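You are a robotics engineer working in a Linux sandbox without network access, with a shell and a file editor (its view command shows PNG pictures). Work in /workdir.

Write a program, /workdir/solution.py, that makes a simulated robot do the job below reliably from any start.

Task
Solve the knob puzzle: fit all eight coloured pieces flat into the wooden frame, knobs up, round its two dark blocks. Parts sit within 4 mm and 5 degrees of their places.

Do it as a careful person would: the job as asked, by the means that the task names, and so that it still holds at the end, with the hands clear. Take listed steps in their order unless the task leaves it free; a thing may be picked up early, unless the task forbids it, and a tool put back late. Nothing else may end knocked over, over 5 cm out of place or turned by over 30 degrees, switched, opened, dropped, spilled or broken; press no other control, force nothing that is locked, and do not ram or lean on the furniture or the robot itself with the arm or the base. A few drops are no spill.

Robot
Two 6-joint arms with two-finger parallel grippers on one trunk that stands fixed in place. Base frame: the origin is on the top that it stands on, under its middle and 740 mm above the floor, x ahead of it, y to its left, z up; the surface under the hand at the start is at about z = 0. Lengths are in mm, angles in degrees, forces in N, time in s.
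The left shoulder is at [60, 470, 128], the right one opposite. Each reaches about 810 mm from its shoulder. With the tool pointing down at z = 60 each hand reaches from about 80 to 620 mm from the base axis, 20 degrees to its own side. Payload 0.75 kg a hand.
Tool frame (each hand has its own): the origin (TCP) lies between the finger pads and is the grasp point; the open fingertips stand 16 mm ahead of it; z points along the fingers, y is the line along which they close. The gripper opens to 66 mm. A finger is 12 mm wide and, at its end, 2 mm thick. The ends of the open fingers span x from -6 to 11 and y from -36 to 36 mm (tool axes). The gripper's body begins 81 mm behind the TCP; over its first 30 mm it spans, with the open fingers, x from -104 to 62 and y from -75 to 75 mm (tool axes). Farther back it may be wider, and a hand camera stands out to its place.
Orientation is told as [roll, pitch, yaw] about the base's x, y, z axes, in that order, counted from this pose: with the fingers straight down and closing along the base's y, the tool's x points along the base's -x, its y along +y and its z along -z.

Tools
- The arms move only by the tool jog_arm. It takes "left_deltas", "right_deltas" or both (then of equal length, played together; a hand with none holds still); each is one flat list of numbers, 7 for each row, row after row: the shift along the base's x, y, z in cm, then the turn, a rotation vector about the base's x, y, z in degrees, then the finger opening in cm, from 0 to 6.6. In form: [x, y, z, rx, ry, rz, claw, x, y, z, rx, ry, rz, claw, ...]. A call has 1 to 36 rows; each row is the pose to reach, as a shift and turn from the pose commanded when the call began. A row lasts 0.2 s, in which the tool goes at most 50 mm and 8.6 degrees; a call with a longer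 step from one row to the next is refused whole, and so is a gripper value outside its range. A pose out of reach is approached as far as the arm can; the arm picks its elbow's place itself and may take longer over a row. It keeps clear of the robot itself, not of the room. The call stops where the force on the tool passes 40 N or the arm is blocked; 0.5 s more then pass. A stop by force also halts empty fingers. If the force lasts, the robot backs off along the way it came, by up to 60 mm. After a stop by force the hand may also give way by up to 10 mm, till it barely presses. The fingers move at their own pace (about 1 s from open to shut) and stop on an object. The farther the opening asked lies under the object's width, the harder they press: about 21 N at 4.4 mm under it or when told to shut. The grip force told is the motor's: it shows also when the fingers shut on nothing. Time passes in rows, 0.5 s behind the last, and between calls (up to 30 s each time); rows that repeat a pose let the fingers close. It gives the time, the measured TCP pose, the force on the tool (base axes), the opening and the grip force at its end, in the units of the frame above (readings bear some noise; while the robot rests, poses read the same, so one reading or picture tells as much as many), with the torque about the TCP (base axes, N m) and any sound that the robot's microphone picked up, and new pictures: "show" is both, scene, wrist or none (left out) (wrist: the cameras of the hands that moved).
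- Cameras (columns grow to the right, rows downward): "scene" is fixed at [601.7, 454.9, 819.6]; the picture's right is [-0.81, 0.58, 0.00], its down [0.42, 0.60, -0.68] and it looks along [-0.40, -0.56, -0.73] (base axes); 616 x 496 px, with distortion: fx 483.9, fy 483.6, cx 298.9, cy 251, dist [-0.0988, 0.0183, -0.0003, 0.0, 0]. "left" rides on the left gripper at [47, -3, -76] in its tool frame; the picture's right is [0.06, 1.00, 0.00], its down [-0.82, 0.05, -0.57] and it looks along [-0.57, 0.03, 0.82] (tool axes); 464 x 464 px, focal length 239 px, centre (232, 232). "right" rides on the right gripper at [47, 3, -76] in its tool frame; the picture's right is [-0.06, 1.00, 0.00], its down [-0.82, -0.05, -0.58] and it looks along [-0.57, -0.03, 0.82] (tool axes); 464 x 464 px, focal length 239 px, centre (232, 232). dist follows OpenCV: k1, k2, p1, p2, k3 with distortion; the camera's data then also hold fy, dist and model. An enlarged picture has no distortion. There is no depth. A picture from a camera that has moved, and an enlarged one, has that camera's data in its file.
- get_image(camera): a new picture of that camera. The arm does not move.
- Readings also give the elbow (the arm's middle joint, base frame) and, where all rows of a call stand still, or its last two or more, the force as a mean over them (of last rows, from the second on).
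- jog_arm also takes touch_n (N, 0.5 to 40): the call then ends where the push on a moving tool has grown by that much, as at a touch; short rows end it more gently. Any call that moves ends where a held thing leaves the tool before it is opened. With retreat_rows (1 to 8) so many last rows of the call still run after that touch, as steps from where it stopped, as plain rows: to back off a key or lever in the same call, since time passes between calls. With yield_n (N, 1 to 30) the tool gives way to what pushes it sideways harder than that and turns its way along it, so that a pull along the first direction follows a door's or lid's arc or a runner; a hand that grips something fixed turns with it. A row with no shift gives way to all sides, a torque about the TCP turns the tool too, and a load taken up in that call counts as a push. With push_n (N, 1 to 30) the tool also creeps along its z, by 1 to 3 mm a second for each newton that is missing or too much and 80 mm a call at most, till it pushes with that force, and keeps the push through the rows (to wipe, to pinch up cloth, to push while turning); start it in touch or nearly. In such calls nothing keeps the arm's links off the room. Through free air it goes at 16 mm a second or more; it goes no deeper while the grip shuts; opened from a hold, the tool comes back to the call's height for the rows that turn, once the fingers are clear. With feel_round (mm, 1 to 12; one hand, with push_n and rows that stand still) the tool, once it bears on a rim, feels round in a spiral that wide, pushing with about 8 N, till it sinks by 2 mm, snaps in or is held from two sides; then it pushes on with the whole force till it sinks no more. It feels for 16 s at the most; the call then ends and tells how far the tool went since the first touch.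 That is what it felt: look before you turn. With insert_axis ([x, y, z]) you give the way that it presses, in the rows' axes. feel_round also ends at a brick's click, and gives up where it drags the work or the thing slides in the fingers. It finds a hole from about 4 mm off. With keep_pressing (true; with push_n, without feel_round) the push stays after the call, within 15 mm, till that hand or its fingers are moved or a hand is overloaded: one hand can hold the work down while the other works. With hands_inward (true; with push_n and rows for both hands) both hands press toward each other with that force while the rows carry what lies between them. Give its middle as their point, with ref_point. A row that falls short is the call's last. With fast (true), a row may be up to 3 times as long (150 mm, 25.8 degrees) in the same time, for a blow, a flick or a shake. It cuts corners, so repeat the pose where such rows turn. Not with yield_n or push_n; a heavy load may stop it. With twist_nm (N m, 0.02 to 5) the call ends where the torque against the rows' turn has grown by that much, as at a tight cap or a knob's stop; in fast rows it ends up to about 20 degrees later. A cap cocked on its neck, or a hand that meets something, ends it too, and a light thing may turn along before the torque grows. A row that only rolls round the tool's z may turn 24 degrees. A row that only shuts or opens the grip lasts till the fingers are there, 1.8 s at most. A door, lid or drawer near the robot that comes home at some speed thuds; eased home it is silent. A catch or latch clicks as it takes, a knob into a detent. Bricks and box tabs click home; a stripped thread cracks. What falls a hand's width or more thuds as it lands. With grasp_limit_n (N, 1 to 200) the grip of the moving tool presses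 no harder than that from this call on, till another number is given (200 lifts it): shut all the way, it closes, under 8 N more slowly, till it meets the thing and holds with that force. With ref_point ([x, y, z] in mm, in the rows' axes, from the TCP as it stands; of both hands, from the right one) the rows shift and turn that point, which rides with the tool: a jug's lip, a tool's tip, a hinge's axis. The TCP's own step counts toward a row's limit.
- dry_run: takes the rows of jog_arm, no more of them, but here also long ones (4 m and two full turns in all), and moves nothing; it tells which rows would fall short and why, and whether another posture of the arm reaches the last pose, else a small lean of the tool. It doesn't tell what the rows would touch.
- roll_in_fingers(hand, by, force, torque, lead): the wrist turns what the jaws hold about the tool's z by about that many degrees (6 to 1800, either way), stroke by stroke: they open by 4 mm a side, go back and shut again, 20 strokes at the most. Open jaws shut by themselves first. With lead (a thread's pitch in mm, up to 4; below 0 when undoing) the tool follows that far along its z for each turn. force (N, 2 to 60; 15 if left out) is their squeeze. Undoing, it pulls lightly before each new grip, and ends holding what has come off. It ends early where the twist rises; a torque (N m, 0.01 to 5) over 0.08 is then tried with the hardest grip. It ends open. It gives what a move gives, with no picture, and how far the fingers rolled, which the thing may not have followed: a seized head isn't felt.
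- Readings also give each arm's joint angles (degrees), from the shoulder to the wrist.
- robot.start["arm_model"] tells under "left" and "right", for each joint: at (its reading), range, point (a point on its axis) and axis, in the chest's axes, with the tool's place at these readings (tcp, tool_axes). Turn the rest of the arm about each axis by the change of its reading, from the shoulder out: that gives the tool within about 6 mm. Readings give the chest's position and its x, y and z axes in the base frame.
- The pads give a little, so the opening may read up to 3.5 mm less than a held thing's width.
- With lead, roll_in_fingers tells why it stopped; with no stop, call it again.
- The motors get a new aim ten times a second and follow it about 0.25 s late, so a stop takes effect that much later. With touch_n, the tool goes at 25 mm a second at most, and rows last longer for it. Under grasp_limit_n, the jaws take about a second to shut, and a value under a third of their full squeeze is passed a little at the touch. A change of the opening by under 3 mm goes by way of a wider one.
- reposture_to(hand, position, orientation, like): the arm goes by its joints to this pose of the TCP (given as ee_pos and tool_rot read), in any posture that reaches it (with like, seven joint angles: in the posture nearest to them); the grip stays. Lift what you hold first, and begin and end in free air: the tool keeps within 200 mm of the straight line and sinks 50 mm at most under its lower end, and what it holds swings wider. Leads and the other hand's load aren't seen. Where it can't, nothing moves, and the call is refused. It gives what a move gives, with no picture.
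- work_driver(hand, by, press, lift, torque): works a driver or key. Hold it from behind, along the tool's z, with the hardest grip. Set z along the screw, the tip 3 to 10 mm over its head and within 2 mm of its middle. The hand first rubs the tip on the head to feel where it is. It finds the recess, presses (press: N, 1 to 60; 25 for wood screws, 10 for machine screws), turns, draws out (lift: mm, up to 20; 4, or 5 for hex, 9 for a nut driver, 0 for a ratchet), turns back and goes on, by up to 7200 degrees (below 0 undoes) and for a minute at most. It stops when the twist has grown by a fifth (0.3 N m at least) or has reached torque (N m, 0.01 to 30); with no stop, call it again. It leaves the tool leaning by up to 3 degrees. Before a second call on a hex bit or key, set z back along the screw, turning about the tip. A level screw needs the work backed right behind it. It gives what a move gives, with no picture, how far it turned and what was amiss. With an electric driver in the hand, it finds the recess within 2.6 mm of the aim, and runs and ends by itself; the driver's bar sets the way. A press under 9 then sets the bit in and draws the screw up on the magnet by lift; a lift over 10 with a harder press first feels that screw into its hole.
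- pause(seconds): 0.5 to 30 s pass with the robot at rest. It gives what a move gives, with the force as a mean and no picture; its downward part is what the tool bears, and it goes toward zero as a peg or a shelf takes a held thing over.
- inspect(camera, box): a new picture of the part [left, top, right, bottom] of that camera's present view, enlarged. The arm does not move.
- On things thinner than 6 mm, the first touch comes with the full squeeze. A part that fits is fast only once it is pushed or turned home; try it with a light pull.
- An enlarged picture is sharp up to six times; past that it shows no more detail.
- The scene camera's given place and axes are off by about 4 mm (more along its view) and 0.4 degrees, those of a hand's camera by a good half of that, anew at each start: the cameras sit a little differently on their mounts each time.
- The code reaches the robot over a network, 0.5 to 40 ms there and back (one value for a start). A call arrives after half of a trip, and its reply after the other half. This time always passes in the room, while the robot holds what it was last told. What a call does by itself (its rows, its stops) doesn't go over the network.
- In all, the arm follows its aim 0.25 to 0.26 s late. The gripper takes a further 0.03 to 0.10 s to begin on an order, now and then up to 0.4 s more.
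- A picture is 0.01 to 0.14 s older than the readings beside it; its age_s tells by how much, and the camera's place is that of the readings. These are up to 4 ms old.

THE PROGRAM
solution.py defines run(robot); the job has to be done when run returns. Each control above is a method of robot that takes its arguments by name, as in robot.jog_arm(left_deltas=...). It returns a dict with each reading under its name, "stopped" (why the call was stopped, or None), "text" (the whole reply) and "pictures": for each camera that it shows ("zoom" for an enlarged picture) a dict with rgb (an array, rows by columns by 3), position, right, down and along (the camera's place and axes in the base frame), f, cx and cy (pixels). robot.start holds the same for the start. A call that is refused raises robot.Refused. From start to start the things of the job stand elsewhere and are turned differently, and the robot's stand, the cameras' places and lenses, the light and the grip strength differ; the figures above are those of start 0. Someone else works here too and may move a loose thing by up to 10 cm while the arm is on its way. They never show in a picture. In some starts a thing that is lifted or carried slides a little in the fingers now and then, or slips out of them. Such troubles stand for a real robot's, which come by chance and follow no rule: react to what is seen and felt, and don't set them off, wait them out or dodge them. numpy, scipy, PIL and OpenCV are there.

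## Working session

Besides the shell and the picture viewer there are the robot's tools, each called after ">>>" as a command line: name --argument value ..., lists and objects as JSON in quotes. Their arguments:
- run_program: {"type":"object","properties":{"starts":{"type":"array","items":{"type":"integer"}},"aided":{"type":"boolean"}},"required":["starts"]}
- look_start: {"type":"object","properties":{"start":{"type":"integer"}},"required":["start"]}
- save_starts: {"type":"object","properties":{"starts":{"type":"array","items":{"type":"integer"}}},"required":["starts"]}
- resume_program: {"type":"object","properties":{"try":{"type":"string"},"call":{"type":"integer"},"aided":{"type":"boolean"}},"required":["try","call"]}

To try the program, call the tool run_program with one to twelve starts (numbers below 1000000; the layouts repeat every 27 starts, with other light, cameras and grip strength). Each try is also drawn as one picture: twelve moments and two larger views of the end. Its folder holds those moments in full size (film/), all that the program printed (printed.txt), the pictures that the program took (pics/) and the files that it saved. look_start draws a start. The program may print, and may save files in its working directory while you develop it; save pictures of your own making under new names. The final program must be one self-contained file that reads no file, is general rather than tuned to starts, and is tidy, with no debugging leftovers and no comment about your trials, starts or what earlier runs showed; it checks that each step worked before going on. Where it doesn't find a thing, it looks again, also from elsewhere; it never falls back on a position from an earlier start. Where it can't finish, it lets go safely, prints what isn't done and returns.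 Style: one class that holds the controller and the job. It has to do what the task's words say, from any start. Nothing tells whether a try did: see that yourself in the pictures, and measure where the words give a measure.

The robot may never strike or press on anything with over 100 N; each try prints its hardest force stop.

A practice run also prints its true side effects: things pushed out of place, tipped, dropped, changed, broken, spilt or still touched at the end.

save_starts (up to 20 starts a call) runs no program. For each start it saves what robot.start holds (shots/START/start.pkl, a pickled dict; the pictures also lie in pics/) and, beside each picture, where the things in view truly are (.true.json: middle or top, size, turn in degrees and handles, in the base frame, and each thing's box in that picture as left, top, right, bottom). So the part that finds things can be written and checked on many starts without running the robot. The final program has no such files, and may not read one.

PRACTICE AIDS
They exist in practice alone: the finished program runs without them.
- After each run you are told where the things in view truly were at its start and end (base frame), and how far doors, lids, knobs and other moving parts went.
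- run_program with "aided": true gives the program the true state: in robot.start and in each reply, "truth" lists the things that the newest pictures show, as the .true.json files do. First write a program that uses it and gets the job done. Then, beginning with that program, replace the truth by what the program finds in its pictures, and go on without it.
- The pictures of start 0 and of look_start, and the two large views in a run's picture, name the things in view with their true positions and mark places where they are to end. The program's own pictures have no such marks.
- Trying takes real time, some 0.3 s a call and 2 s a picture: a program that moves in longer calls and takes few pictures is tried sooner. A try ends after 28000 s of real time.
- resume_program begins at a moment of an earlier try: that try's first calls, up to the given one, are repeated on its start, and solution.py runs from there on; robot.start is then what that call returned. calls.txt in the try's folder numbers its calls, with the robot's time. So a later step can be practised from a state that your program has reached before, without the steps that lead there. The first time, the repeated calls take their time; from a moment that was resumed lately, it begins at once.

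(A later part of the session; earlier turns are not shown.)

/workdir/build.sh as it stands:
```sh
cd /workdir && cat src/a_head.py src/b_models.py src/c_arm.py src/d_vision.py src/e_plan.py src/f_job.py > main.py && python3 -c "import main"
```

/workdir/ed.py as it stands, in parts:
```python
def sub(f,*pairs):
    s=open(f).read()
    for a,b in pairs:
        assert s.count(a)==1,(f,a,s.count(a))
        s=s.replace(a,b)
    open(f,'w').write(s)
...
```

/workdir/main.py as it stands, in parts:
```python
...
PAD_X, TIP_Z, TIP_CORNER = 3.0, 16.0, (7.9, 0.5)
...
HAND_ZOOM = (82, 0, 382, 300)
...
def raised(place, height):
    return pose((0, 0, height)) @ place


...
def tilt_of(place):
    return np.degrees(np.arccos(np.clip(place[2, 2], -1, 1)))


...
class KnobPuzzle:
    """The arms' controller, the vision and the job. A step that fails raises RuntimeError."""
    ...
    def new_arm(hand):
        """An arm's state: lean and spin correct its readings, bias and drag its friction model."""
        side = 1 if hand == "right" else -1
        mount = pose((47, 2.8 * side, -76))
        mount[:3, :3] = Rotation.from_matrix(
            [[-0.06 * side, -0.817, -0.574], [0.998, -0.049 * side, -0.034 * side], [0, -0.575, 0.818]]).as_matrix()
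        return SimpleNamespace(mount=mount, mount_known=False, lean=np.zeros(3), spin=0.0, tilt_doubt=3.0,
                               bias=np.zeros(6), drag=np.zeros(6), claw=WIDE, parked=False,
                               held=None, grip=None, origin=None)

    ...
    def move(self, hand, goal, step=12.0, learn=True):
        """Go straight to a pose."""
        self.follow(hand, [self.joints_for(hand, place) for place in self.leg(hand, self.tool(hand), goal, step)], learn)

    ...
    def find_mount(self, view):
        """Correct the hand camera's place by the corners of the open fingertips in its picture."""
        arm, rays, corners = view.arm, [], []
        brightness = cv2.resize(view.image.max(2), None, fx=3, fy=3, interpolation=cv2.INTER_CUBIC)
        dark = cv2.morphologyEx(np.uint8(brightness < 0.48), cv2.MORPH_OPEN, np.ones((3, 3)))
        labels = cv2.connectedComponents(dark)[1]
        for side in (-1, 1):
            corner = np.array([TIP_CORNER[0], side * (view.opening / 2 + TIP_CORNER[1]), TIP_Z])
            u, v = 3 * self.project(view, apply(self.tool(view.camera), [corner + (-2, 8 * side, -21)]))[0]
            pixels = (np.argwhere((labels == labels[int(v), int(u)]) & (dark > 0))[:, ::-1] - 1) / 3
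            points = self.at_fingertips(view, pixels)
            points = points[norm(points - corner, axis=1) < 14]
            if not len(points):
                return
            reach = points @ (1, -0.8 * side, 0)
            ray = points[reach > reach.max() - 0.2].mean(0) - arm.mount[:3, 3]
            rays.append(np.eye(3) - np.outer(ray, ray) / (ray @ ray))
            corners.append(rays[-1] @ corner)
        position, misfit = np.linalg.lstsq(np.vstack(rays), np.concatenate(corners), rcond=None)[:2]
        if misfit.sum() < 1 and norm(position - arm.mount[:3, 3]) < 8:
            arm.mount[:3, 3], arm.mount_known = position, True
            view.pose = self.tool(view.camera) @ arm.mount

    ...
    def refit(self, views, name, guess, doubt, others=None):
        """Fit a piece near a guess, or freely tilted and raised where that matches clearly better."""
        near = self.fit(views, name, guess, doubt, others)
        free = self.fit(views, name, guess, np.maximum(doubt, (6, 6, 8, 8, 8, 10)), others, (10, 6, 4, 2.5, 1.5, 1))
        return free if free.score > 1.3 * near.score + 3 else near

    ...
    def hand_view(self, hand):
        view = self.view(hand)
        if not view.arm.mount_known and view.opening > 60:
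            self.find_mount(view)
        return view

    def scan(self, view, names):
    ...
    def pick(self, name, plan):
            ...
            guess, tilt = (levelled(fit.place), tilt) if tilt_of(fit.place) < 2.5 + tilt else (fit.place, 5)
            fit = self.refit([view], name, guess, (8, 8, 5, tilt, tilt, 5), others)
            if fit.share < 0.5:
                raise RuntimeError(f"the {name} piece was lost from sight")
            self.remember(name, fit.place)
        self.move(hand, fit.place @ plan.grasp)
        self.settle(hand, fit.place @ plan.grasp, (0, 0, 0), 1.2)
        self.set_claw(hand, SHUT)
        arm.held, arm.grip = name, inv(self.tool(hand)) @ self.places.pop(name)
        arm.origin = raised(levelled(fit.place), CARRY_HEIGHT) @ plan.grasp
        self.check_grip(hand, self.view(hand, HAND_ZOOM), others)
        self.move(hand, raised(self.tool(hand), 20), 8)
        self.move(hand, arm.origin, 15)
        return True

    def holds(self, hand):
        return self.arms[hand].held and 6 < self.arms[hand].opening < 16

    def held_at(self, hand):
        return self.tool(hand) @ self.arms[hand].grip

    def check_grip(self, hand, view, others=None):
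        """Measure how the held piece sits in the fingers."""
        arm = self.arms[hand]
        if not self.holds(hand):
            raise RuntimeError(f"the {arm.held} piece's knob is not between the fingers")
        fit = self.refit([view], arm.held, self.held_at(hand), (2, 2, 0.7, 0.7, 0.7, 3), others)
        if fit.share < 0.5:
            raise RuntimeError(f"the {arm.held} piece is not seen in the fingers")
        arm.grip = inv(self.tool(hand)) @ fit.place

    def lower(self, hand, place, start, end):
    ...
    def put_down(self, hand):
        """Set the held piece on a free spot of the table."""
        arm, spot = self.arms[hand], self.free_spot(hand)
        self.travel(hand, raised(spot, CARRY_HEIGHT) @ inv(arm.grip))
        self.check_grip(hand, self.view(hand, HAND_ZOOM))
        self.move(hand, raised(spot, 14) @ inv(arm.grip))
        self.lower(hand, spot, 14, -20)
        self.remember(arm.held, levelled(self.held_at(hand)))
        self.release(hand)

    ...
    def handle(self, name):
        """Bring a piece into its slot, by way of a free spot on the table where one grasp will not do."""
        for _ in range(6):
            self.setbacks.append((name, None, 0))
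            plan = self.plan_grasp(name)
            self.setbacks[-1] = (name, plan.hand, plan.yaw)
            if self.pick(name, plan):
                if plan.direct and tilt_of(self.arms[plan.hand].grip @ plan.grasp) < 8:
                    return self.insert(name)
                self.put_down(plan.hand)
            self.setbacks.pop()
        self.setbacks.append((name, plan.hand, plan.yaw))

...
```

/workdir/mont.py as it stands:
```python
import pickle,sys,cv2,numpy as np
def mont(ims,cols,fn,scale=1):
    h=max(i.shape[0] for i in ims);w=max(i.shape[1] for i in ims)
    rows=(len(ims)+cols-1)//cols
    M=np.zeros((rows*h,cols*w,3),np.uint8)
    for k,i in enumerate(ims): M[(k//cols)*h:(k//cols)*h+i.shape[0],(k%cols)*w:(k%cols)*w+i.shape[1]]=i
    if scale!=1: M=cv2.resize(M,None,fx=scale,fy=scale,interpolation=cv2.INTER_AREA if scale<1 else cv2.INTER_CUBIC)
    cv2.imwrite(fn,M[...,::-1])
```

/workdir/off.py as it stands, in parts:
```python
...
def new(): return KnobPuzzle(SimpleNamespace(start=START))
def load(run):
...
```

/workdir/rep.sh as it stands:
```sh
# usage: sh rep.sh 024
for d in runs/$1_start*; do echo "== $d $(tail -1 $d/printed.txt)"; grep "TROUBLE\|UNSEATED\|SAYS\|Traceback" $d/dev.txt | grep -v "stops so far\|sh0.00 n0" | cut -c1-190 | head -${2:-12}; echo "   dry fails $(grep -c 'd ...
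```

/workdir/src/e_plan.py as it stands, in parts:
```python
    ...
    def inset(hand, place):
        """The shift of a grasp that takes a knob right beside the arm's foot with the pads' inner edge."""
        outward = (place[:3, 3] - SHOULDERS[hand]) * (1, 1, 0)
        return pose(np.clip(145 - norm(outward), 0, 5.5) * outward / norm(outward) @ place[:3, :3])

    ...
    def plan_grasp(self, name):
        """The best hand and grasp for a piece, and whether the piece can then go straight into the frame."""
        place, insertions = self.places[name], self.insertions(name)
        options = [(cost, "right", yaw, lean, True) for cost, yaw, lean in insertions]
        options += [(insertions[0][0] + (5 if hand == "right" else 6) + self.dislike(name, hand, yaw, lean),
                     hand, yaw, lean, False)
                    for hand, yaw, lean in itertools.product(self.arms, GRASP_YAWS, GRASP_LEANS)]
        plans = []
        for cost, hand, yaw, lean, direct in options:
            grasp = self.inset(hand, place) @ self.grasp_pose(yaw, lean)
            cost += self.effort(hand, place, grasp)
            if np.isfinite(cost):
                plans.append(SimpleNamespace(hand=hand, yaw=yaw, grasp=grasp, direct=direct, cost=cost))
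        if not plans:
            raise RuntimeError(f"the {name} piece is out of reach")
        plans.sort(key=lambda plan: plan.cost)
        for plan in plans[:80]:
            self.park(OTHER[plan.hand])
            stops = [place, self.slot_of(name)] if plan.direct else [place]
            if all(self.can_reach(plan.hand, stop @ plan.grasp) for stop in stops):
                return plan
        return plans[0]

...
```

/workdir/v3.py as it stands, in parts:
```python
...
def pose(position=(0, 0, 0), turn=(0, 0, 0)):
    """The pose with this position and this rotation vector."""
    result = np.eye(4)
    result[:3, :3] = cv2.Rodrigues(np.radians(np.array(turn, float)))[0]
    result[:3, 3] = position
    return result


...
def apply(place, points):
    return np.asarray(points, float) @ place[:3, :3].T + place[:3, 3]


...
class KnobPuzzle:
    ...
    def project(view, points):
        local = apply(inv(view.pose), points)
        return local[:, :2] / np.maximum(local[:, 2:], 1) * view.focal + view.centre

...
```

```bash
cd /workdir && grep -h -m1 OVERVIEW runs/0{19,20,21,25,26}_start*/dev.txt | cut -c14-110 | paste - <(ls -d runs/0{19,20,21,25,26}_start*) ; ls -la runs/026_start23/fits.pkl; cat > t30.py <<'EOF'
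from off import *
K=load('026_start23'); p=new()
vs={k['n']:k for k in K if k['view'].camera=='right'}
ns=sorted(vs); print(ns[:5])
ims=[]
for n in (ns[0],709,713,716):
    k=vs[n]; v=k['view']; im=cv2.resize(np.uint8(np.clip(v.rgb*1.6,0,255)),(640,640),interpolation=cv2.INTER_CUBIC); s=640/v.size[0]
    tool=v.pose@inv(v.arm.mount)
    for side in(-1,1):
        u=(p.project(v,apply(tool,[(TIP_CORNER[0],side*(v.opening/2+TIP_CORNER[1]),TIP_Z)]))[0]+.5)*s
        cv2.drawMarker(im,(int(u[0]),int(u[1])),(255,0,0),cv2.MARKER_CROSS,12,1)
    ims.append(im); print(n,v.opening,k['tb'])
cv2.imwrite('pics/m.png',np.vstack([np.hstack(ims[:2]),np.hstack(ims[2:])])[...,::-1])
EOF
python3 t30.py
```

```text
 [524.5 -176.8 -6.1 y76.8 t0.1] [10.5 -3.3 -0. ] 0.6 [ 45.8   2.7 -74.2] {0: 744, 1: 590} seated 	runs/019_start10
 [534.1 -237.4 0.5 y92.7 t0.0] [ 0.2 -1.3  0. ] -1.1 [ 45.8   4.  -73.8] {0: 752, 1: 606} seated 	runs/019_start11
 [344.6 -350.4 1.2 y101.8 t0.2] [-3.2 -0.3 -0. ] -3.4 [ 47.    2.8 -76. ] {0: 738, 1: 696} seated	runs/019_start2
 [497.8 -321.2 1.7 y123.2 t0.0] [-1.8 -1.6 -0. ] -0.8 [ 43.    2.5 -75.6] {0: 738, 1: 616} seated	runs/019_start21
 [214.8 -258.8 3.6 y-23.3 t0.5] [-2.7  0.4 -0. ] -2.6 [ 49.7   1.5 -75.8] {0: 736, 1: 590} seated	runs/019_start26
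 [366.5 -187.4 -0.1 y-89.8 t0.2] [ 3.8  1.6 -0. ] 2.6 [ 46.7   4.2 -77.5] {0: 752, 1: 594} seated	runs/019_start3
 [524.8 -177.2 -5.8 y76.8 t0.1] [10.6 -3.4  0. ] 0.6 [ 45.8   2.7 -74.3] {0: 744, 1: 590} seated 	runs/020_start10
 [353.0 -295.4 3.0 y-87.0 t0.0] [-2.5 -0.9 -0. ] -0.8 [ 45.7   4.7 -79.3] {1: 586} seated 0 bias 	runs/020_start13
 [325.4 -179.5 0.2 y92.3 t0.0] [-0.   0.1 -0. ] 2.0 [ 48.2   0.1 -78.7] {0: 730} seated 0 bias [0	runs/020_start4
 [287.6 -180.8 1.2 y5.9 t0.1] [-0.9  1.9  0. ] -2.0 [ 46.2   4.7 -75.2] {0: 690} seated 0 bias [-	runs/020_start5
 [385.6 -149.3 -1.4 y11.0 t0.1] [ 1.3  1.5 -0. ] 3.0 [ 46.3   4.  -78.4] {0: 726} seated 0 bias [	runs/020_start7
 [391.4 -330.3 1.7 y-91.1 t0.0] [0.8 1.6 0. ] -0.9 [ 49.5   1.5 -79.3] {0: 702, 1: 586} seated 0 	runs/020_start9
 [190.3 -207.6 1.5 y89.7 t0.0] [0.7 0.9 0. ] -0.0 [ 47.    2.6 -77.7] {0: 746, 1: 604} seated 0 b	runs/021_start1
 [400.8 -285.9 2.3 y-36.0 t0.0] [-1.9  0.9 -0. ] -1.5 [ 45.8   1.8 -74.6] {0: 648, 1: 704} seated	runs/021_start14
 [366.9 -69.0 4.9 y86.0 t0.0] [-3.5  1.4 -0. ] -0.7 [ 45.8   4.9 -78.1] {0: 636, 1: 608} seated 0	runs/021_start19
 [390.7 -200.6 -0.4 y-90.2 t0.0] [ 2.8 -0.4 -0. ] 2.2 [ 46.7   1.8 -75.5] {0: 758, 1: 588} seated	runs/021_start24
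 [400.8 -285.9 2.3 y-35.9 t0.0] [-1.9  1.   0. ] -1.5 [ 45.8   1.8 -74.6] {0: 648, 1: 704} seated	runs/025_start14
 [268.9 -175.8 2.9 y104.0 t0.0] [-2.  2. -0.] -2.4 [ 46.6   2.6 -75.5] {0: 744, 1: 588} seated 0 	runs/026_start0
 [262.5 -178.4 2.8 y8.9 t0.0] [-2.9  1.  -0. ] -0.9 [ 45.8   2.3 -71.1] {0: 742, 1: 584} seated 0	runs/026_start17
 [366.9 -209.0 2.3 y-164.6 t0.0] [ 0.7 -0.8 -0. ] 6.3 [ 50.5   3.5 -78.9] {0: 636, 1: 608} seated	runs/026_start18
 [281.5 -192.4 -8.7 y170.9 t0.0] [-2.6  0.9  0. ] -2.3 [ 47.    2.8 -76. ] {0: 644, 1: 594} seate	runs/026_start23
 [399.9 -286.6 2.0 y-37.5 t0.0] [-1.7  0.9  0. ] 0.0 [ 47.2   2.3 -76.2] {0: 644, 1: 694} seated 	runs/026_start41
 [363.5 -186.9 -0.1 y-89.4 t0.0] [-1.3  1.7 -0. ] 3.1 [ 49.   2. -74.] {0: 758, 1: 596} seated 0 	runs/026_start6
-rw-r--r-- 1 agent agent 182657623 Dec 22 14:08 runs/026_start23/fits.pkl
[25, 27, 31, 33, 45]
25 65.9 [110.28 118.33 120.34]
709 65.5 [110.28 118.33 120.34]
713 31.7 [110.28 118.33 120.34]
716 31.7 [110.28 118.33 120.34]
```

View /workdir/pics/m.png

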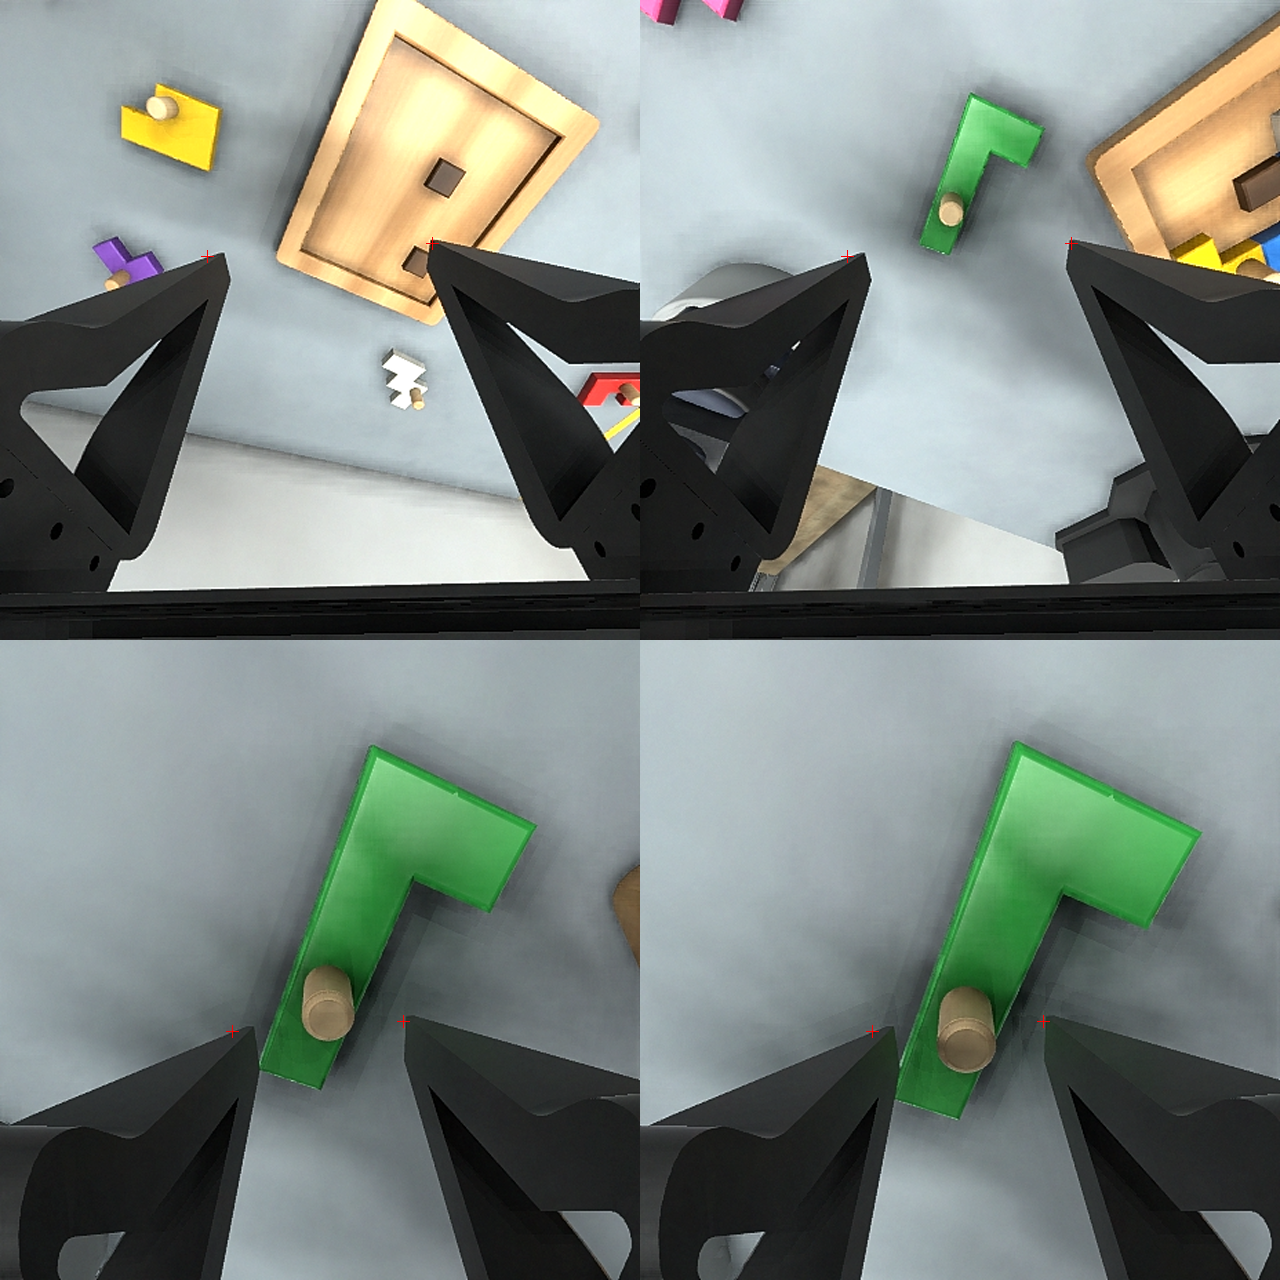

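```bash
cd /workdir && cat > t31.py <<'EOF'
from off import *
import main,sys,inspect,textwrap
src=textwrap.dedent(inspect.getsource(KnobPuzzle.find_mount))
src=src[:src.index('    if misfit.sum()')]+'    return position,misfit.sum()\n'
exec(src)
for run in sys.argv[1:]:
    K=load(run); p=new()
    for hand in('right','left'):
        vs={k['n']:k['view'] for k in K if k['view'].camera==hand and k['view'].opening>60 and k['view'].size[0]==464 and k['view'].focal[0]<300}
        o=[]
        for n,v in vs.items():
            tool=v.pose@inv(v.arm.mount); v=copy.copy(v); v.arm=p.new_arm(hand); v.pose=tool@v.arm.mount; p.tool=lambda h:tool
            r=find_mount(p,v)
            if r: o.append([*r[0],r[1]])
        if o: o=np.array(o); print(run,hand,len(vs),len(o),'first',o[0],'median',np.median(o,0),'min',o.min(0),'max',o.max(0))
EOF
python3 t31.py 026_start23 026_start0 026_start17 026_start18 026_start6 026_start41
```

```text
026_start23 right 47 47 first [ 49.82   0.47 -84.24   0.07] median [ 49.92   0.46 -84.49   0.07] min [ 39.21  -2.99 -95.48   0.  ] max [ 54.53   0.58 -73.48  84.38]
026_start0 right 26 26 first [ 48.46   5.22 -82.68   3.1 ] median [ 46.81   2.66 -75.88   0.02] min [ 42.66   2.03 -87.85   0.  ] max [ 51.25   7.26 -74.9   23.31]
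026_start17 right 26 26 first [ 45.77   2.32 -71.13   0.01] median [ 45.87   2.47 -71.49   0.  ] min [ 37.09  -0.33 -79.75   0.  ] max [ 48.76   6.23 -61.07  71.84]
026_start17 left 1 1 first [ 46.74  -2.72 -77.     0.01] median [ 46.74  -2.72 -77.     0.01] min [ 46.74  -2.72 -77.     0.01] max [ 46.74  -2.72 -77.     0.01]
026_start18 right 26 26 first [ 50.45   3.46 -78.87   0.75] median [ 48.59   2.43 -76.08   0.09] min [ 37.84  -2.55 -83.7    0.  ] max [ 52.29   7.53 -61.2   49.  ]
026_start6 right 32 32 first [ 48.96   2.01 -73.99   0.  ] median [ 48.89   2.06 -74.08   0.04] min [ 38.27  -1.63 -83.35   0.  ] max [ 52.49   2.2  -65.12  71.06]
026_start6 left 1 1 first [ 45.64  -1.12 -77.11   0.04] median [ 45.64  -1.12 -77.11   0.04] min [ 45.64  -1.12 -77.11   0.04] max [ 45.64  -1.12 -77.11   0.04]
026_start41 right 32 32 first [ 47.23   2.35 -76.23   0.  ] median [ 46.99   2.44 -75.99   0.05] min [ 45.82   2.25 -87.55   0.  ] max [ 48.19   7.27 -75.23  70.51]
```

```bash
cd /workdir && sed -i "s/        if o: o=np.array(o).*/        if len(o)>3:\n            o=np.array(o); g=o[o[:,3]<.3]; m=np.median(g,0); print(run,len(o),len(g),m,'dev',np.round(norm(g[:,:3]-m[:3],axis=1),1).tolist(),'misfit',np.round(np.sort(o[:,3]),2).tolist())/" t31.py && python3 t31.py 026_start23 026_start0 026_start17 026_start18 026_start6 026_start41
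```

```text
026_start23 47 42 [ 49.93   0.46 -84.47   0.06] dev [0.2, 0.3, 0.1, 0.3, 0.1, 0.3, 0.2, 0.2, 0.0, 0.0, 0.8, 0.2, 0.2, 0.6, 1.0, 0.7, 0.2, 0.2, 0.4, 0.4, 0.2, 0.3, 0.1, 0.3, 0.3, 0.1, 0.0, 0.2, 0.3, 0.4, 0.6, 0.1, 0.4, 0.2, 0.2, 0.1, 0.1, 0.3, 0.1, 12.4, 0.5, 0.5] misfit [0.0, 0.0, 0.02, 0.02, 0.02, 0.02, 0.02, 0.04, 0.04, 0.04, 0.04, 0.04, 0.05, 0.05, 0.05, 0.05, 0.05, 0.05, 0.06, 0.06, 0.06, 0.06, 0.07, 0.07, 0.07, 0.07, 0.08, 0.08, 0.09, 0.09, 0.09, 0.09, 0.1, 0.1, 0.1, 0.12, 0.14, 0.14, 0.17, 0.19, 0.19, 0.23, 0.44, 0.76, 11.21, 69.86, 84.38]
026_start0 26 22 [ 46.81   2.65 -75.83   0.02] dev [0.4, 0.1, 0.2, 0.3, 0.1, 0.3, 0.4, 0.1, 0.3, 0.2, 0.6, 0.2, 0.2, 0.4, 1.6, 0.1, 0.4, 0.1, 0.1, 0.2, 0.5, 0.3] misfit [0.0, 0.0, 0.0, 0.0, 0.0, 0.0, 0.0, 0.0, 0.01, 0.01, 0.02, 0.02, 0.02, 0.02, 0.02, 0.02, 0.03, 0.04, 0.04, 0.05, 0.09, 0.15, 1.04, 3.1, 3.95, 23.31]
026_start17 26 22 [ 45.88   2.47 -71.49   0.  ] dev [0.4, 0.4, 0.1, 0.2, 0.2, 4.1, 0.0, 0.2, 2.6, 0.2, 0.8, 0.0, 0.2, 0.2, 0.0, 0.0, 0.2, 0.1, 0.0, 0.3, 0.1, 0.2] misfit [0.0, 0.0, 0.0, 0.0, 0.0, 0.0, 0.0, 0.0, 0.0, 0.0, 0.0, 0.0, 0.0, 0.0, 0.01, 0.01, 0.02, 0.02, 0.02, 0.03, 0.07, 0.09, 1.0, 26.67, 45.29, 71.84]
026_start18 26 20 [ 48.6    2.43 -76.08   0.07] dev [0.1, 0.4, 0.3, 0.5, 0.2, 0.4, 0.5, 0.2, 0.1, 0.5, 0.3, 2.1, 0.3, 0.1, 0.1, 0.2, 0.5, 0.2, 0.1, 0.4] misfit [0.0, 0.0, 0.0, 0.04, 0.04, 0.05, 0.05, 0.07, 0.07, 0.07, 0.07, 0.08, 0.08, 0.1, 0.11, 0.13, 0.16, 0.24, 0.27, 0.29, 0.36, 0.6, 0.75, 26.03, 29.61, 49.0]
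026_start6 32 30 [ 48.91   2.07 -74.13   0.04] dev [0.2, 0.1, 0.4, 0.2, 0.1, 0.5, 0.4, 0.3, 0.2, 0.6, 10.3, 0.2, 0.3, 0.1, 0.5, 0.3, 0.5, 0.4, 0.7, 0.9, 0.1, 0.2, 0.6, 0.7, 0.7, 0.2, 0.5, 0.7, 0.2, 0.2] misfit [0.0, 0.0, 0.0, 0.0, 0.0, 0.0, 0.0, 0.01, 0.01, 0.02, 0.02, 0.02, 0.03, 0.03, 0.04, 0.04, 0.04, 0.04, 0.04, 0.05, 0.06, 0.06, 0.08, 0.1, 0.11, 0.11, 0.12, 0.13, 0.18, 0.24, 14.58, 71.06]
026_start41 32 31 [ 47.     2.42 -75.97   0.05] dev [0.4, 0.3, 0.5, 0.1, 0.1, 0.2, 0.3, 0.2, 0.7, 0.2, 0.2, 0.2, 0.5, 0.3, 0.3, 3.6, 0.8, 1.0, 0.8, 0.2, 0.4, 0.4, 0.2, 0.1, 0.4, 0.1, 0.3, 0.7, 0.2, 0.1, 0.3] misfit [0.0, 0.0, 0.0, 0.0, 0.0, 0.01, 0.01, 0.01, 0.01, 0.02, 0.03, 0.04, 0.04, 0.04, 0.05, 0.05, 0.05, 0.06, 0.06, 0.06, 0.06, 0.07, 0.09, 0.11, 0.12, 0.13, 0.13, 0.13, 0.17, 0.18, 0.19, 70.51]
```

```bash
cd /workdir && python3 - <<'EOF'
from ed import *
sub('src/c_arm.py',("mount=mount, mount_known=False,","mount=mount, mount_samples=[],"),
("held=None, grip=None, origin=None)","held=None, grasp=None, grip=None, origin=None)"))
sub('src/d_vision.py',('''        if misfit.sum() < 1 and norm(position - arm.mount[:3, 3]) < 8:
            arm.mount[:3, 3], arm.mount_known = position, True
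''','''        if misfit.sum() < 0.35 and norm(position - self.new_arm(view.camera).mount[:3, 3]) < 16:
            arm.mount_samples.append(position)
            arm.mount[:3, 3] = np.median(arm.mount_samples, axis=0)
'''))
sub('src/f_job.py',('''        view = self.view(hand)
        if not view.arm.mount_known and view.opening > 60:
            self.find_mount(view)
        return view
''','''        """A picture from a hand with open fingers, which also corrects its camera's place."""
        view = self.view(hand)
        self.find_mount(view)
        return view
'''),
('''        arm.held, arm.grip = name, inv(self.tool(hand)) @ self.places.pop(name)
''','''        arm.held, arm.grasp, arm.grip = name, plan.grasp, inv(self.tool(hand)) @ self.places.pop(name)
'''),
('''    def check_grip(self, hand, view, others=None):
        """Measure how the held piece sits in the fingers."""
        arm = self.arms[hand]
        if not self.holds(hand):
            raise RuntimeError(f"the {arm.held} piece's knob is not between the fingers")
        fit = self.refit([view], arm.held, self.held_at(hand), (2, 2, 0.7, 0.7, 0.7, 3), others)
        if fit.share < 0.5:
            raise RuntimeError(f"the {arm.held} piece is not seen in the fingers")
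        arm.grip = inv(self.tool(hand)) @ fit.place
''','''    def feel_grip(self, hand):
        if not self.holds(hand):
            raise RuntimeError(f"the {self.arms[hand].held} piece's knob is not between the fingers")

    def check_grip(self, hand, view, others=None):
        """Measure how the held piece sits in the fingers."""
        arm = self.arms[hand]
        self.feel_grip(hand)
        fit = self.refit([view], arm.held, self.held_at(hand), (2, 2, 0.7, 0.7, 0.7, 3), others)
        grip = inv(self.tool(hand)) @ fit.place
        if fit.share < 0.5 or tilt_of(grip @ arm.grasp) > 10:
            raise RuntimeError(f"the {arm.held} piece is not seen upright in the fingers")
        arm.grip = grip
'''),
('''        self.check_grip(hand, self.view(hand, HAND_ZOOM))
        self.move(hand, raised(spot, 14) @ inv(arm.grip))
''','''        self.feel_grip(hand)
        self.move(hand, raised(spot, 14) @ inv(arm.grip), learn=False)
'''),
('''                if plan.direct and tilt_of(self.arms[plan.hand].grip @ plan.grasp) < 8:
''','''                if plan.direct:
'''))
sub('src/e_plan.py',('''        options = [(cost, "right", yaw, lean, True) for cost, yaw, lean in insertions]
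''','''        squarely = not self.inset("right", place)[:3, 3].any()
        options = [(cost, "right", yaw, lean, True) for cost, yaw, lean in insertions if squarely]
'''),
("np.clip(145 - norm(outward), 0, 5.5)","np.clip(138 - norm(outward), 0, 5)"))
EOF
sh build.sh; grep -n "hand_view" main.py
```

```text
903:    def hand_view(self, hand):
932:                names = self.scan(self.hand_view(hand), self.scan(self.view("scene"), names))
964:        arm, frame, view = self.arms["right"], self.places["frame"], self.hand_view("right")
1035:        fit = self.locate(self.hand_view(hand), name, middle, 120, heights, others)
```

>>> run_program --starts '[8,12,15,16,20,22,25,68]' --aided true

```text
start 8: the program ran to its end; ended at 746 s after 558 calls; force stops 0; side effects: none; picture: runs/027_start8/film.png
truly, at the start (base frame, mm): wooden puzzle frame middle [353.0, -144.0, 9.0], turned -100.0 degrees; red puzzle piece middle [159.0, -192.0, 16.0], turned -115.0 degrees; blue puzzle piece middle [269.0, -484.0, 16.0], turned 14.0 degrees; yellow puzzle piece middle [509.0, -478.0, 16.0], turned -165.0 degrees; green puzzle piece middle [145.0, 80.0, 16.0], turned 125.0 degrees; orange puzzle piece middle [187.0, -278.0, 16.0], turned 14.0 degrees; pink puzzle piece middle [547.0, 36.0, 16.0], turned 5.0 degrees; purple puzzle piece middle [392.0, -324.0, 16.0], turned 48.0 degrees; white puzzle piece middle [494.0, -171.0, 16.0], turned -78.0 degrees; brown capacitor middle [361.0, 211.0, 29.0], turned -90.0 degrees; green terminal block middle [413.0, 213.0, 20.0], turned -90.0 degrees; yellow fuse middle [361.0, 247.0, 19.0], turned -90.0 degrees; pink parts holder middle [385.0, 255.0, 8.0], turned -90.0 degrees; green terminal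 block middle [413.0, 255.0, 20.0], turned -90.0 degrees; blue fuse middle [361.0, 275.0, 19.0], turned -90.0 degrees; red fuse middle [361.0, 303.0, 19.0], turned -90.0 degrees
truly, at the end (base frame, mm): wooden puzzle frame middle [353.0, -144.0, 9.0], turned -100.0 degrees; red puzzle piece middle [306.0, -176.0, 26.0], turned -100.0 degrees; blue puzzle piece middle [372.0, -157.0, 26.0], turned -100.0 degrees; yellow puzzle piece middle [374.0, -199.0, 26.0], turned -100.0 degrees; green puzzle piece middle [319.0, -107.0, 26.0], turned -100.0 degrees; orange puzzle piece middle [386.0, -130.0, 26.0], turned -100.0 degrees; pink puzzle piece middle [337.0, -181.0, 26.0], turned -100.0 degrees; purple puzzle piece middle [381.0, -98.0, 26.0], turned -100.0 degrees; white puzzle piece middle [347.0, -122.0, 26.0], turned -100.0 degrees; red fuse middle [361.0, 303.0, 19.0], turned -90.0 degrees; blue fuse middle [361.0, 275.0, 19.0], turned -90.0 degrees; yellow fuse middle [361.0, 247.0, 19.0], turned -90.0 degrees; green terminal block middle [413.0, 297.0, 20.0], turned -90.0 degrees; brown capacitor middle [361.0, 211.0, 29.0], turned -90.0 degrees; pink parts holder middle [385.0, 255.0, 8.0], turned -90.0 degrees; green terminal block middle [413.0, 255.0, 20.0], turned -90.0 degrees
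All eight pieces are seated.
seated 8 calls 558

start 12: the program ran to its end; ended at 701 s after 520 calls; force stops 0; side effects: none; picture: runs/027_start12/film.png
truly, at the start (base frame, mm): wooden puzzle frame middle [334.0, -268.0, 9.0], turned 19.0 degrees; red puzzle piece middle [324.0, 40.0, 16.0], turned 142.0 degrees; blue puzzle piece middle [511.0, -308.0, 16.0], turned 126.0 degrees; yellow puzzle piece middle [227.0, -437.0, 16.0], turned -165.0 degrees; green puzzle piece middle [626.0, -94.0, 16.0], turned -99.0 degrees; orange puzzle piece middle [121.0, -289.0, 16.0], turned -115.0 degrees; pink puzzle piece middle [416.0, -12.0, 16.0], turned -31.0 degrees; purple puzzle piece middle [443.0, -436.0, 16.0], turned -36.0 degrees; white puzzle piece middle [497.0, -177.0, 16.0], turned -53.0 degrees; brown capacitor middle [361.0, 211.0, 29.0], turned -90.0 degrees; green terminal block middle [413.0, 213.0, 20.0], turned -90.0 degrees; yellow fuse middle [361.0, 247.0, 19.0], turned -90.0 degrees; green terminal block middle [413.0, 255.0, 20.0], turned -90.0 degrees; pink parts holder middle [385.0, 255.0, 8.0], turned -90.0 degrees; blue fuse middle [361.0, 275.0, 19.0], turned -90.0 degrees; red fuse middle [361.0, 303.0, 19.0], turned -90.0 degrees
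truly, at the end (base frame, mm): wooden puzzle frame middle [335.0, -268.0, 9.0], turned 19.0 degrees; red puzzle piece middle [386.0, -292.0, 26.0], turned 19.0 degrees; blue puzzle piece middle [337.0, -245.0, 26.0], turned 19.0 degrees; yellow puzzle piece middle [373.0, -222.0, 26.0], turned 19.0 degrees; green puzzle piece middle [320.0, -315.0, 26.0], turned 19.0 degrees; orange puzzle piece middle [307.0, -245.0, 26.0], turned 19.0 degrees; pink puzzle piece middle [376.0, -263.0, 26.0], turned 18.0 degrees; purple puzzle piece middle [281.0, -265.0, 26.0], turned 19.0 degrees; white puzzle piece middle [320.0, -283.0, 26.0], turned 19.0 degrees; red fuse middle [361.0, 303.0, 19.0], turned -90.0 degrees; blue fuse middle [361.0, 275.0, 19.0], turned -90.0 degrees; yellow fuse middle [361.0, 247.0, 19.0], turned -90.0 degrees; green terminal block middle [413.0, 297.0, 20.0], turned -90.0 degrees; brown capacitor middle [361.0, 211.0, 29.0], turned -90.0 degrees; pink parts holder middle [385.0, 255.0, 8.0], turned -90.0 degrees; green terminal block middle [413.0, 255.0, 20.0], turned -90.0 degrees
All eight pieces are seated.
seated 8 calls 520

start 15: the program ran to its end; ended at 909 s after 683 calls; force stops 0; side effects: none; picture: runs/027_start15/film.png
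truly, at the start (base frame, mm): wooden puzzle frame middle [436.0, -264.0, 9.0], turned -165.0 degrees; red puzzle piece middle [233.0, -267.0, 16.0], turned -79.0 degrees; blue puzzle piece middle [365.0, -419.0, 16.0], turned -30.0 degrees; yellow puzzle piece middle [245.0, -168.0, 16.0], turned 166.0 degrees; green puzzle piece middle [293.0, -32.0, 16.0], turned 32.0 degrees; orange puzzle piece middle [265.0, -490.0, 16.0], turned -179.0 degrees; pink puzzle piece middle [407.0, -54.0, 16.0], turned -176.0 degrees; purple puzzle piece middle [152.0, -166.0, 16.0], turned 103.0 degrees; white puzzle piece middle [379.0, 78.0, 16.0], turned -9.0 degrees; brown capacitor middle [361.0, 211.0, 29.0], turned -90.0 degrees; green terminal block middle [413.0, 213.0, 20.0], turned -90.0 degrees; yellow fuse middle [361.0, 247.0, 19.0], turned -90.0 degrees; pink parts holder middle [385.0, 255.0, 8.0], turned -90.0 degrees; green terminal block middle [413.0, 255.0, 20.0], turned -90.0 degrees; blue fuse middle [361.0, 275.0, 19.0], turned -90.0 degrees; red fuse middle [361.0, 303.0, 19.0], turned -90.0 degrees
truly, at the end (base frame, mm): wooden puzzle frame middle [436.0, -264.0, 9.0], turned -165.0 degrees; red puzzle piece middle [387.0, -236.0, 26.0], turned -165.0 degrees; blue puzzle piece middle [431.0, -286.0, 26.0], turned -165.0 degrees; yellow puzzle piece middle [395.0, -305.0, 26.0], turned -165.0 degrees; green puzzle piece middle [455.0, -217.0, 26.0], turned -165.0 degrees; orange puzzle piece middle [463.0, -288.0, 26.0], turned -165.0 degrees; pink puzzle piece middle [395.0, -264.0, 26.0], turned -165.0 degrees; purple puzzle piece middle [490.0, -270.0, 26.0], turned -165.0 degrees; white puzzle piece middle [453.0, -249.0, 26.0], turned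 -165.0 degrees; red fuse middle [361.0, 303.0, 19.0], turned -90.0 degrees; blue fuse middle [361.0, 275.0, 19.0], turned -90.0 degrees; yellow fuse middle [361.0, 247.0, 19.0], turned -90.0 degrees; green terminal block middle [413.0, 297.0, 20.0], turned -90.0 degrees; brown capacitor middle [361.0, 211.0, 29.0], turned -90.0 degrees; pink parts holder middle [385.0, 255.0, 8.0], turned -90.0 degrees; green terminal block middle [413.0, 255.0, 20.0], turned -90.0 degrees
Looking again, since the orange piece was lost from sight.
Looking again, since the green piece is not seen upright in the fingers.
All eight pieces are seated.
seated 8 calls 683

start 16: the program ran to its end; ended at 672 s after 510 calls; force stops 0; side effects: none; picture: runs/027_start16/film.png
truly, at the start (base frame, mm): wooden puzzle frame middle [354.0, -176.0, 9.0], turned -75.0 degrees; red puzzle piece middle [407.0, 10.0, 16.0], turned -82.0 degrees; blue puzzle piece middle [523.0, -337.0, 16.0], turned -13.0 degrees; green puzzle piece middle [279.0, 45.0, 16.0], turned -3.0 degrees; orange puzzle piece middle [263.0, -445.0, 16.0], turned 52.0 degrees; pink puzzle piece middle [523.0, -235.0, 16.0], turned 40.0 degrees; purple puzzle piece middle [406.0, -400.0, 16.0], turned 104.0 degrees; white puzzle piece middle [484.0, -7.0, 16.0], turned 175.0 degrees; brown capacitor middle [361.0, 211.0, 29.0], turned -90.0 degrees; green terminal block middle [413.0, 213.0, 20.0], turned -90.0 degrees; yellow fuse middle [361.0, 247.0, 19.0], turned -90.0 degrees; green terminal block middle [413.0, 255.0, 20.0], turned -90.0 degrees; pink parts holder middle [385.0, 255.0, 8.0], turned -90.0 degrees; blue fuse middle [361.0, 275.0, 19.0], turned -90.0 degrees; red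 fuse middle [361.0, 303.0, 19.0], turned -90.0 degrees; green terminal block middle [413.0, 297.0, 20.0], turned -90.0 degrees
truly, at the end (base frame, mm): wooden puzzle frame middle [354.0, -176.0, 9.0], turned -75.0 degrees; red puzzle piece middle [326.0, -225.0, 26.0], turned -75.0 degrees; blue puzzle piece middle [377.0, -180.0, 26.0], turned -75.0 degrees; yellow puzzle piece middle [396.0, -216.0, 26.0], turned -75.0 degrees; green puzzle piece middle [308.0, -157.0, 26.0], turned -76.0 degrees; orange puzzle piece middle [378.0, -148.0, 26.0], turned -75.0 degrees; pink puzzle piece middle [355.0, -217.0, 26.0], turned -75.0 degrees; purple puzzle piece middle [361.0, -122.0, 26.0], turned -75.0 degrees; white puzzle piece middle [340.0, -158.0, 26.0], turned -75.0 degrees; red fuse middle [361.0, 303.0, 19.0], turned -90.0 degrees; blue fuse middle [361.0, 275.0, 19.0], turned -90.0 degrees; yellow fuse middle [361.0, 247.0, 19.0], turned -90.0 degrees; green terminal block middle [413.0, 297.0, 20.0], turned -90.0 degrees; brown capacitor middle [361.0, 211.0, 29.0], turned -90.0 degrees; pink parts holder middle [385.0, 255.0, 8.0], turned -90.0 degrees; green terminal block middle [413.0, 255.0, 20.0], turned -90.0 degrees
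All eight pieces are seated.
seated 8 calls 510

start 20: the program ran to its end; ended at 705 s after 559 calls; force stops 0; side effects: none; picture: runs/027_start20/film.png
truly, at the start (base frame, mm): wooden puzzle frame middle [369.0, -174.0, 9.0], turned -96.0 degrees; red puzzle piece middle [227.0, -137.0, 16.0], turned -96.0 degrees; blue puzzle piece middle [181.0, -314.0, 16.0], turned -94.0 degrees; yellow puzzle piece middle [547.0, -193.0, 16.0], turned 82.0 degrees; green puzzle piece middle [113.0, 38.0, 16.0], turned 157.0 degrees; orange puzzle piece middle [381.0, -369.0, 16.0], turned 92.0 degrees; pink puzzle piece middle [519.0, -337.0, 16.0], turned 84.0 degrees; purple puzzle piece middle [528.0, -459.0, 16.0], turned -44.0 degrees; white puzzle piece middle [448.0, 2.0, 16.0], turned -18.0 degrees; brown capacitor middle [361.0, 211.0, 29.0], turned -90.0 degrees; green terminal block middle [413.0, 213.0, 20.0], turned -90.0 degrees; yellow fuse middle [361.0, 247.0, 19.0], turned -90.0 degrees; pink parts holder middle [385.0, 255.0, 8.0], turned -90.0 degrees; green terminal block middle [413.0, 255.0, 20.0], turned -90.0 degrees; blue fuse middle [361.0, 275.0, 19.0], turned -90.0 degrees; red fuse middle [361.0, 303.0, 19.0], turned -90.0 degrees
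truly, at the end (base frame, mm): wooden puzzle frame middle [369.0, -173.0, 9.0], turned -96.0 degrees; red puzzle piece middle [325.0, -209.0, 26.0], turned -97.0 degrees; blue puzzle piece middle [388.0, -185.0, 26.0], turned -96.0 degrees; yellow puzzle piece middle [394.0, -226.0, 26.0], turned -96.0 degrees; green puzzle piece middle [333.0, -138.0, 26.0], turned -96.0 degrees; orange puzzle piece middle [401.0, -157.0, 26.0], turned -96.0 degrees; pink puzzle piece middle [355.0, -212.0, 26.0], turned -95.0 degrees; purple puzzle piece middle [395.0, -125.0, 26.0], turned -97.0 degrees; white puzzle piece middle [362.0, -151.0, 26.0], turned -96.0 degrees; red fuse middle [361.0, 303.0, 19.0], turned -90.0 degrees; blue fuse middle [361.0, 275.0, 19.0], turned -90.0 degrees; yellow fuse middle [361.0, 247.0, 19.0], turned -90.0 degrees; green terminal block middle [413.0, 297.0, 20.0], turned -90.0 degrees; brown capacitor middle [361.0, 211.0, 29.0], turned -90.0 degrees; pink parts holder middle [385.0, 255.0, 8.0], turned -90.0 degrees; green terminal block middle [413.0, 255.0, 20.0], turned -90.0 degrees
All eight pieces are seated.
seated 8 calls 559

start 22: the program ran to its end; ended at 814 s after 616 calls; force stops 0; side effects: none; picture: runs/027_start22/film.png
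truly, at the start (base frame, mm): wooden puzzle frame middle [379.0, -218.0, 9.0], turned 176.0 degrees; red puzzle piece middle [500.0, 121.0, 16.0], turned -172.0 degrees; blue puzzle piece middle [219.0, -369.0, 16.0], turned -69.0 degrees; yellow puzzle piece middle [560.0, -96.0, 16.0], turned 171.0 degrees; green puzzle piece middle [189.0, 41.0, 16.0], turned 87.0 degrees; orange puzzle piece middle [628.0, -324.0, 16.0], turned 84.0 degrees; pink puzzle piece middle [336.0, 3.0, 16.0], turned -46.0 degrees; purple puzzle piece middle [214.0, -184.0, 16.0], turned 129.0 degrees; white puzzle piece middle [608.0, 9.0, 16.0], turned -49.0 degrees; purple stepper driver middle [415.0, 649.0, 12.0], turned -180.0 degrees; black relay middle [335.0, 680.0, 18.0], turned -96.0 degrees; purple stepper driver middle [415.0, 707.0, 12.0], turned 95.0 degrees; black relay middle [335.0, 755.0, 18.0], turned 2.0 degrees; purple stepper driver middle [415.0, 765.0, 12.0], turned -86.0 degrees; control board leaflet middle [614.0, 490.0, 133.0], turned -90.0 degrees; red fuse middle [361.0, 303.0, 19.0], turned -90.0 degrees
truly, at the end (base frame, mm): wooden puzzle frame middle [379.0, -218.0, 9.0], turned 177.0 degrees; red puzzle piece middle [341.0, -175.0, 26.0], turned 177.0 degrees; blue puzzle piece middle [368.0, -237.0, 26.0], turned 177.0 degrees; yellow puzzle piece middle [328.0, -245.0, 26.0], turned 177.0 degrees; green puzzle piece middle [412.0, -180.0, 26.0], turned 177.0 degrees; orange puzzle piece middle [397.0, -249.0, 26.0], turned 177.0 degrees; pink puzzle piece middle [340.0, -205.0, 26.0], turned 177.0 degrees; purple puzzle piece middle [428.0, -241.0, 26.0], turned 177.0 degrees; white puzzle piece middle [400.0, -209.0, 26.0], turned 177.0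 degrees; red fuse middle [361.0, 303.0, 19.0], turned -90.0 degrees; blue fuse middle [361.0, 275.0, 19.0], turned -90.0 degrees; yellow fuse middle [361.0, 247.0, 19.0], turned -90.0 degrees; green terminal block middle [413.0, 297.0, 20.0], turned -90.0 degrees; brown capacitor middle [361.0, 211.0, 29.0], turned -90.0 degrees; pink parts holder middle [385.0, 255.0, 8.0], turned -90.0 degrees; green terminal block middle [413.0, 255.0, 20.0], turned -90.0 degrees
All eight pieces are seated.
seated 8 calls 616

start 25: the program ran to its end; ended at 953 s after 704 calls; force stops 0; side effects: none; picture: runs/027_start25/film.png
truly, at the start (base frame, mm): wooden puzzle frame middle [407.0, -164.0, 9.0], turned 161.0 degrees; red puzzle piece middle [479.0, 158.0, 16.0], turned -77.0 degrees; blue puzzle piece middle [456.0, -466.0, 16.0], turned -179.0 degrees; yellow puzzle piece middle [235.0, -84.0, 16.0], turned 63.0 degrees; green puzzle piece middle [156.0, 80.0, 16.0], turned 13.0 degrees; orange puzzle piece middle [342.0, -389.0, 16.0], turned 10.0 degrees; pink puzzle piece middle [220.0, -213.0, 16.0], turned -32.0 degrees; purple puzzle piece middle [239.0, -391.0, 16.0], turned 109.0 degrees; white puzzle piece middle [336.0, 81.0, 16.0], turned 36.0 degrees; brown capacitor middle [361.0, 211.0, 29.0], turned -90.0 degrees; green terminal block middle [413.0, 213.0, 20.0], turned -90.0 degrees; yellow fuse middle [361.0, 247.0, 19.0], turned -90.0 degrees; pink parts holder middle [385.0, 255.0, 8.0], turned -90.0 degrees; blue fuse middle [361.0, 275.0, 19.0], turned -90.0 degrees; green terminal block middle [413.0, 255.0, 20.0], turned -90.0 degrees; red fuse middle [361.0, 303.0, 19.0], turned -90.0 degrees
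truly, at the end (base frame, mm): wooden puzzle frame middle [407.0, -164.0, 9.0], turned 161.0 degrees; red puzzle piece middle [382.0, -114.0, 26.0], turned 160.0 degrees; blue puzzle piece middle [391.0, -180.0, 26.0], turned 162.0 degrees; yellow puzzle piece middle [350.0, -176.0, 26.0], turned 161.0 degrees; green puzzle piece middle [449.0, -136.0, 26.0], turned 160.0 degrees; orange puzzle piece middle [418.0, -199.0, 26.0], turned 161.0 degrees; pink puzzle piece middle [373.0, -142.0, 26.0], turned 161.0 degrees; purple puzzle piece middle [448.0, -200.0, 26.0], turned 161.0 degrees; white puzzle piece middle [430.0, -161.0, 26.0], turned 161.0 degrees; red fuse middle [361.0, 303.0, 19.0], turned -90.0 degrees; blue fuse middle [361.0, 275.0, 19.0], turned -90.0 degrees; yellow fuse middle [361.0, 247.0, 19.0], turned -90.0 degrees; green terminal block middle [413.0, 297.0, 20.0], turned -90.0 degrees; brown capacitor middle [361.0, 211.0, 29.0], turned -90.0 degrees; pink parts holder middle [385.0, 255.0, 8.0], turned -90.0 degrees; green terminal block middle [413.0, 255.0, 20.0], turned -90.0 degrees
Looking again, since the orange piece was lost from sight.
All eight pieces are seated.
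seated 8 calls 704

start 68: the program ran to its end; ended at 770 s after 597 calls; force stops 0; side effects: none; picture: runs/027_start68/film.png
truly, at the start (base frame, mm): wooden puzzle frame middle [402.0, -288.0, 9.0], turned -36.0 degrees; red puzzle piece middle [359.0, -35.0, 16.0], turned -89.0 degrees; blue puzzle piece middle [80.0, -279.0, 16.0], turned 88.0 degrees; yellow puzzle piece middle [328.0, -610.0, 16.0], turned 10.0 degrees; green puzzle piece middle [179.0, -137.0, 16.0], turned -110.0 degrees; orange puzzle piece middle [236.0, -523.0, 16.0], turned 157.0 degrees; pink puzzle piece middle [136.0, 16.0, 16.0], turned -161.0 degrees; purple puzzle piece middle [144.0, -581.0, 16.0], turned -3.0 degrees; white puzzle piece middle [235.0, 6.0, 16.0], turned -39.0 degrees; control board leaflet middle [514.0, 390.0, 133.0], turned -90.0 degrees; purple stepper driver middle [315.0, 549.0, 12.0], turned -180.0 degrees; purple stepper driver middle [315.0, 607.0, 12.0], turned 95.0 degrees; purple stepper driver middle [315.0, 665.0, 12.0], turned -86.0 degrees; green terminal block middle [313.0, 197.0, 20.0], turned -90.0 degrees; red fuse middle [261.0, 203.0, 19.0], turned -90.0 degrees; blue fuse middle [261.0, 175.0, 19.0], turned -90.0 degrees
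truly, at the end (base frame, mm): wooden puzzle frame middle [402.0, -288.0, 9.0], turned -36.0 degrees; red puzzle piece middle [411.0, -345.0, 26.0], turned -36.0 degrees; blue puzzle piece middle [423.0, -278.0, 26.0], turned -36.0 degrees; yellow puzzle piece middle [461.0, -293.0, 26.0], turned -36.0 degrees; green puzzle piece middle [355.0, -302.0, 26.0], turned -36.0 degrees; orange puzzle piece middle [405.0, -252.0, 26.0], turned -36.0 degrees; pink puzzle piece middle [429.0, -320.0, 26.0], turned -36.0 degrees; purple puzzle piece middle [375.0, -243.0, 26.0], turned -36.0 degrees; white puzzle piece middle [382.0, -284.0, 26.0], turned -35.0 degrees; red fuse middle [261.0, 203.0, 19.0], turned -90.0 degrees; green terminal block middle [313.0, 197.0, 20.0], turned -90.0 degrees; purple stepper driver middle [315.0, 549.0, 12.0], turned -180.0 degrees; blue fuse middle [261.0, 175.0, 19.0], turned -90.0 degrees; control board leaflet middle [514.0, 390.0, 133.0], turned -90.0 degrees; yellow fuse middle [261.0, 147.0, 19.0], turned -90.0 degrees; green terminal block middle [313.0, 155.0, 20.0], turned -90.0 degrees
Looking again, since the right arm was stopped: stopped in row 9 (right hand): the held thing left the tool; the commanded pose is now the measured one.
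All eight pieces are seated.
seated 8 calls 597
```

```bash
cd /workdir && sh rep.sh 027
```

```text
== runs/027_start12 seated 8 calls 520
   dry fails 0, lowers 8, spots 0
== runs/027_start15 seated 8 calls 683
 276 TROUBLE RuntimeError('the orange piece was lost from sight')
 417 TROUBLE RuntimeError('the green piece is not seen upright in the fingers')
   dry fails 0, lowers 12, spots 2
== runs/027_start16 seated 8 calls 510
   dry fails 0, lowers 8, spots 0
== runs/027_start20 seated 8 calls 559
   dry fails 0, lowers 8, spots 0
== runs/027_start22 seated 8 calls 616
   dry fails 0, lowers 11, spots 2
== runs/027_start25 seated 8 calls 704
 258 TROUBLE RuntimeError('the orange piece was lost from sight')
   dry fails 0, lowers 10, spots 2
== runs/027_start68 seated 8 calls 597
 387 SAYS stopped in row 9 (right hand): the held thing left the tool; the commanded pose is now the measured one
 387 TROUBLE RuntimeError('the right arm was stopped: stopped in row 9 (right hand): the held thing left the tool; the commanded pose is now the measured one')
   dry fails 30, lowers 8, spots 1
== runs/027_start8 seated 8 calls 558
   dry fails 2, lowers 9, spots 1
```

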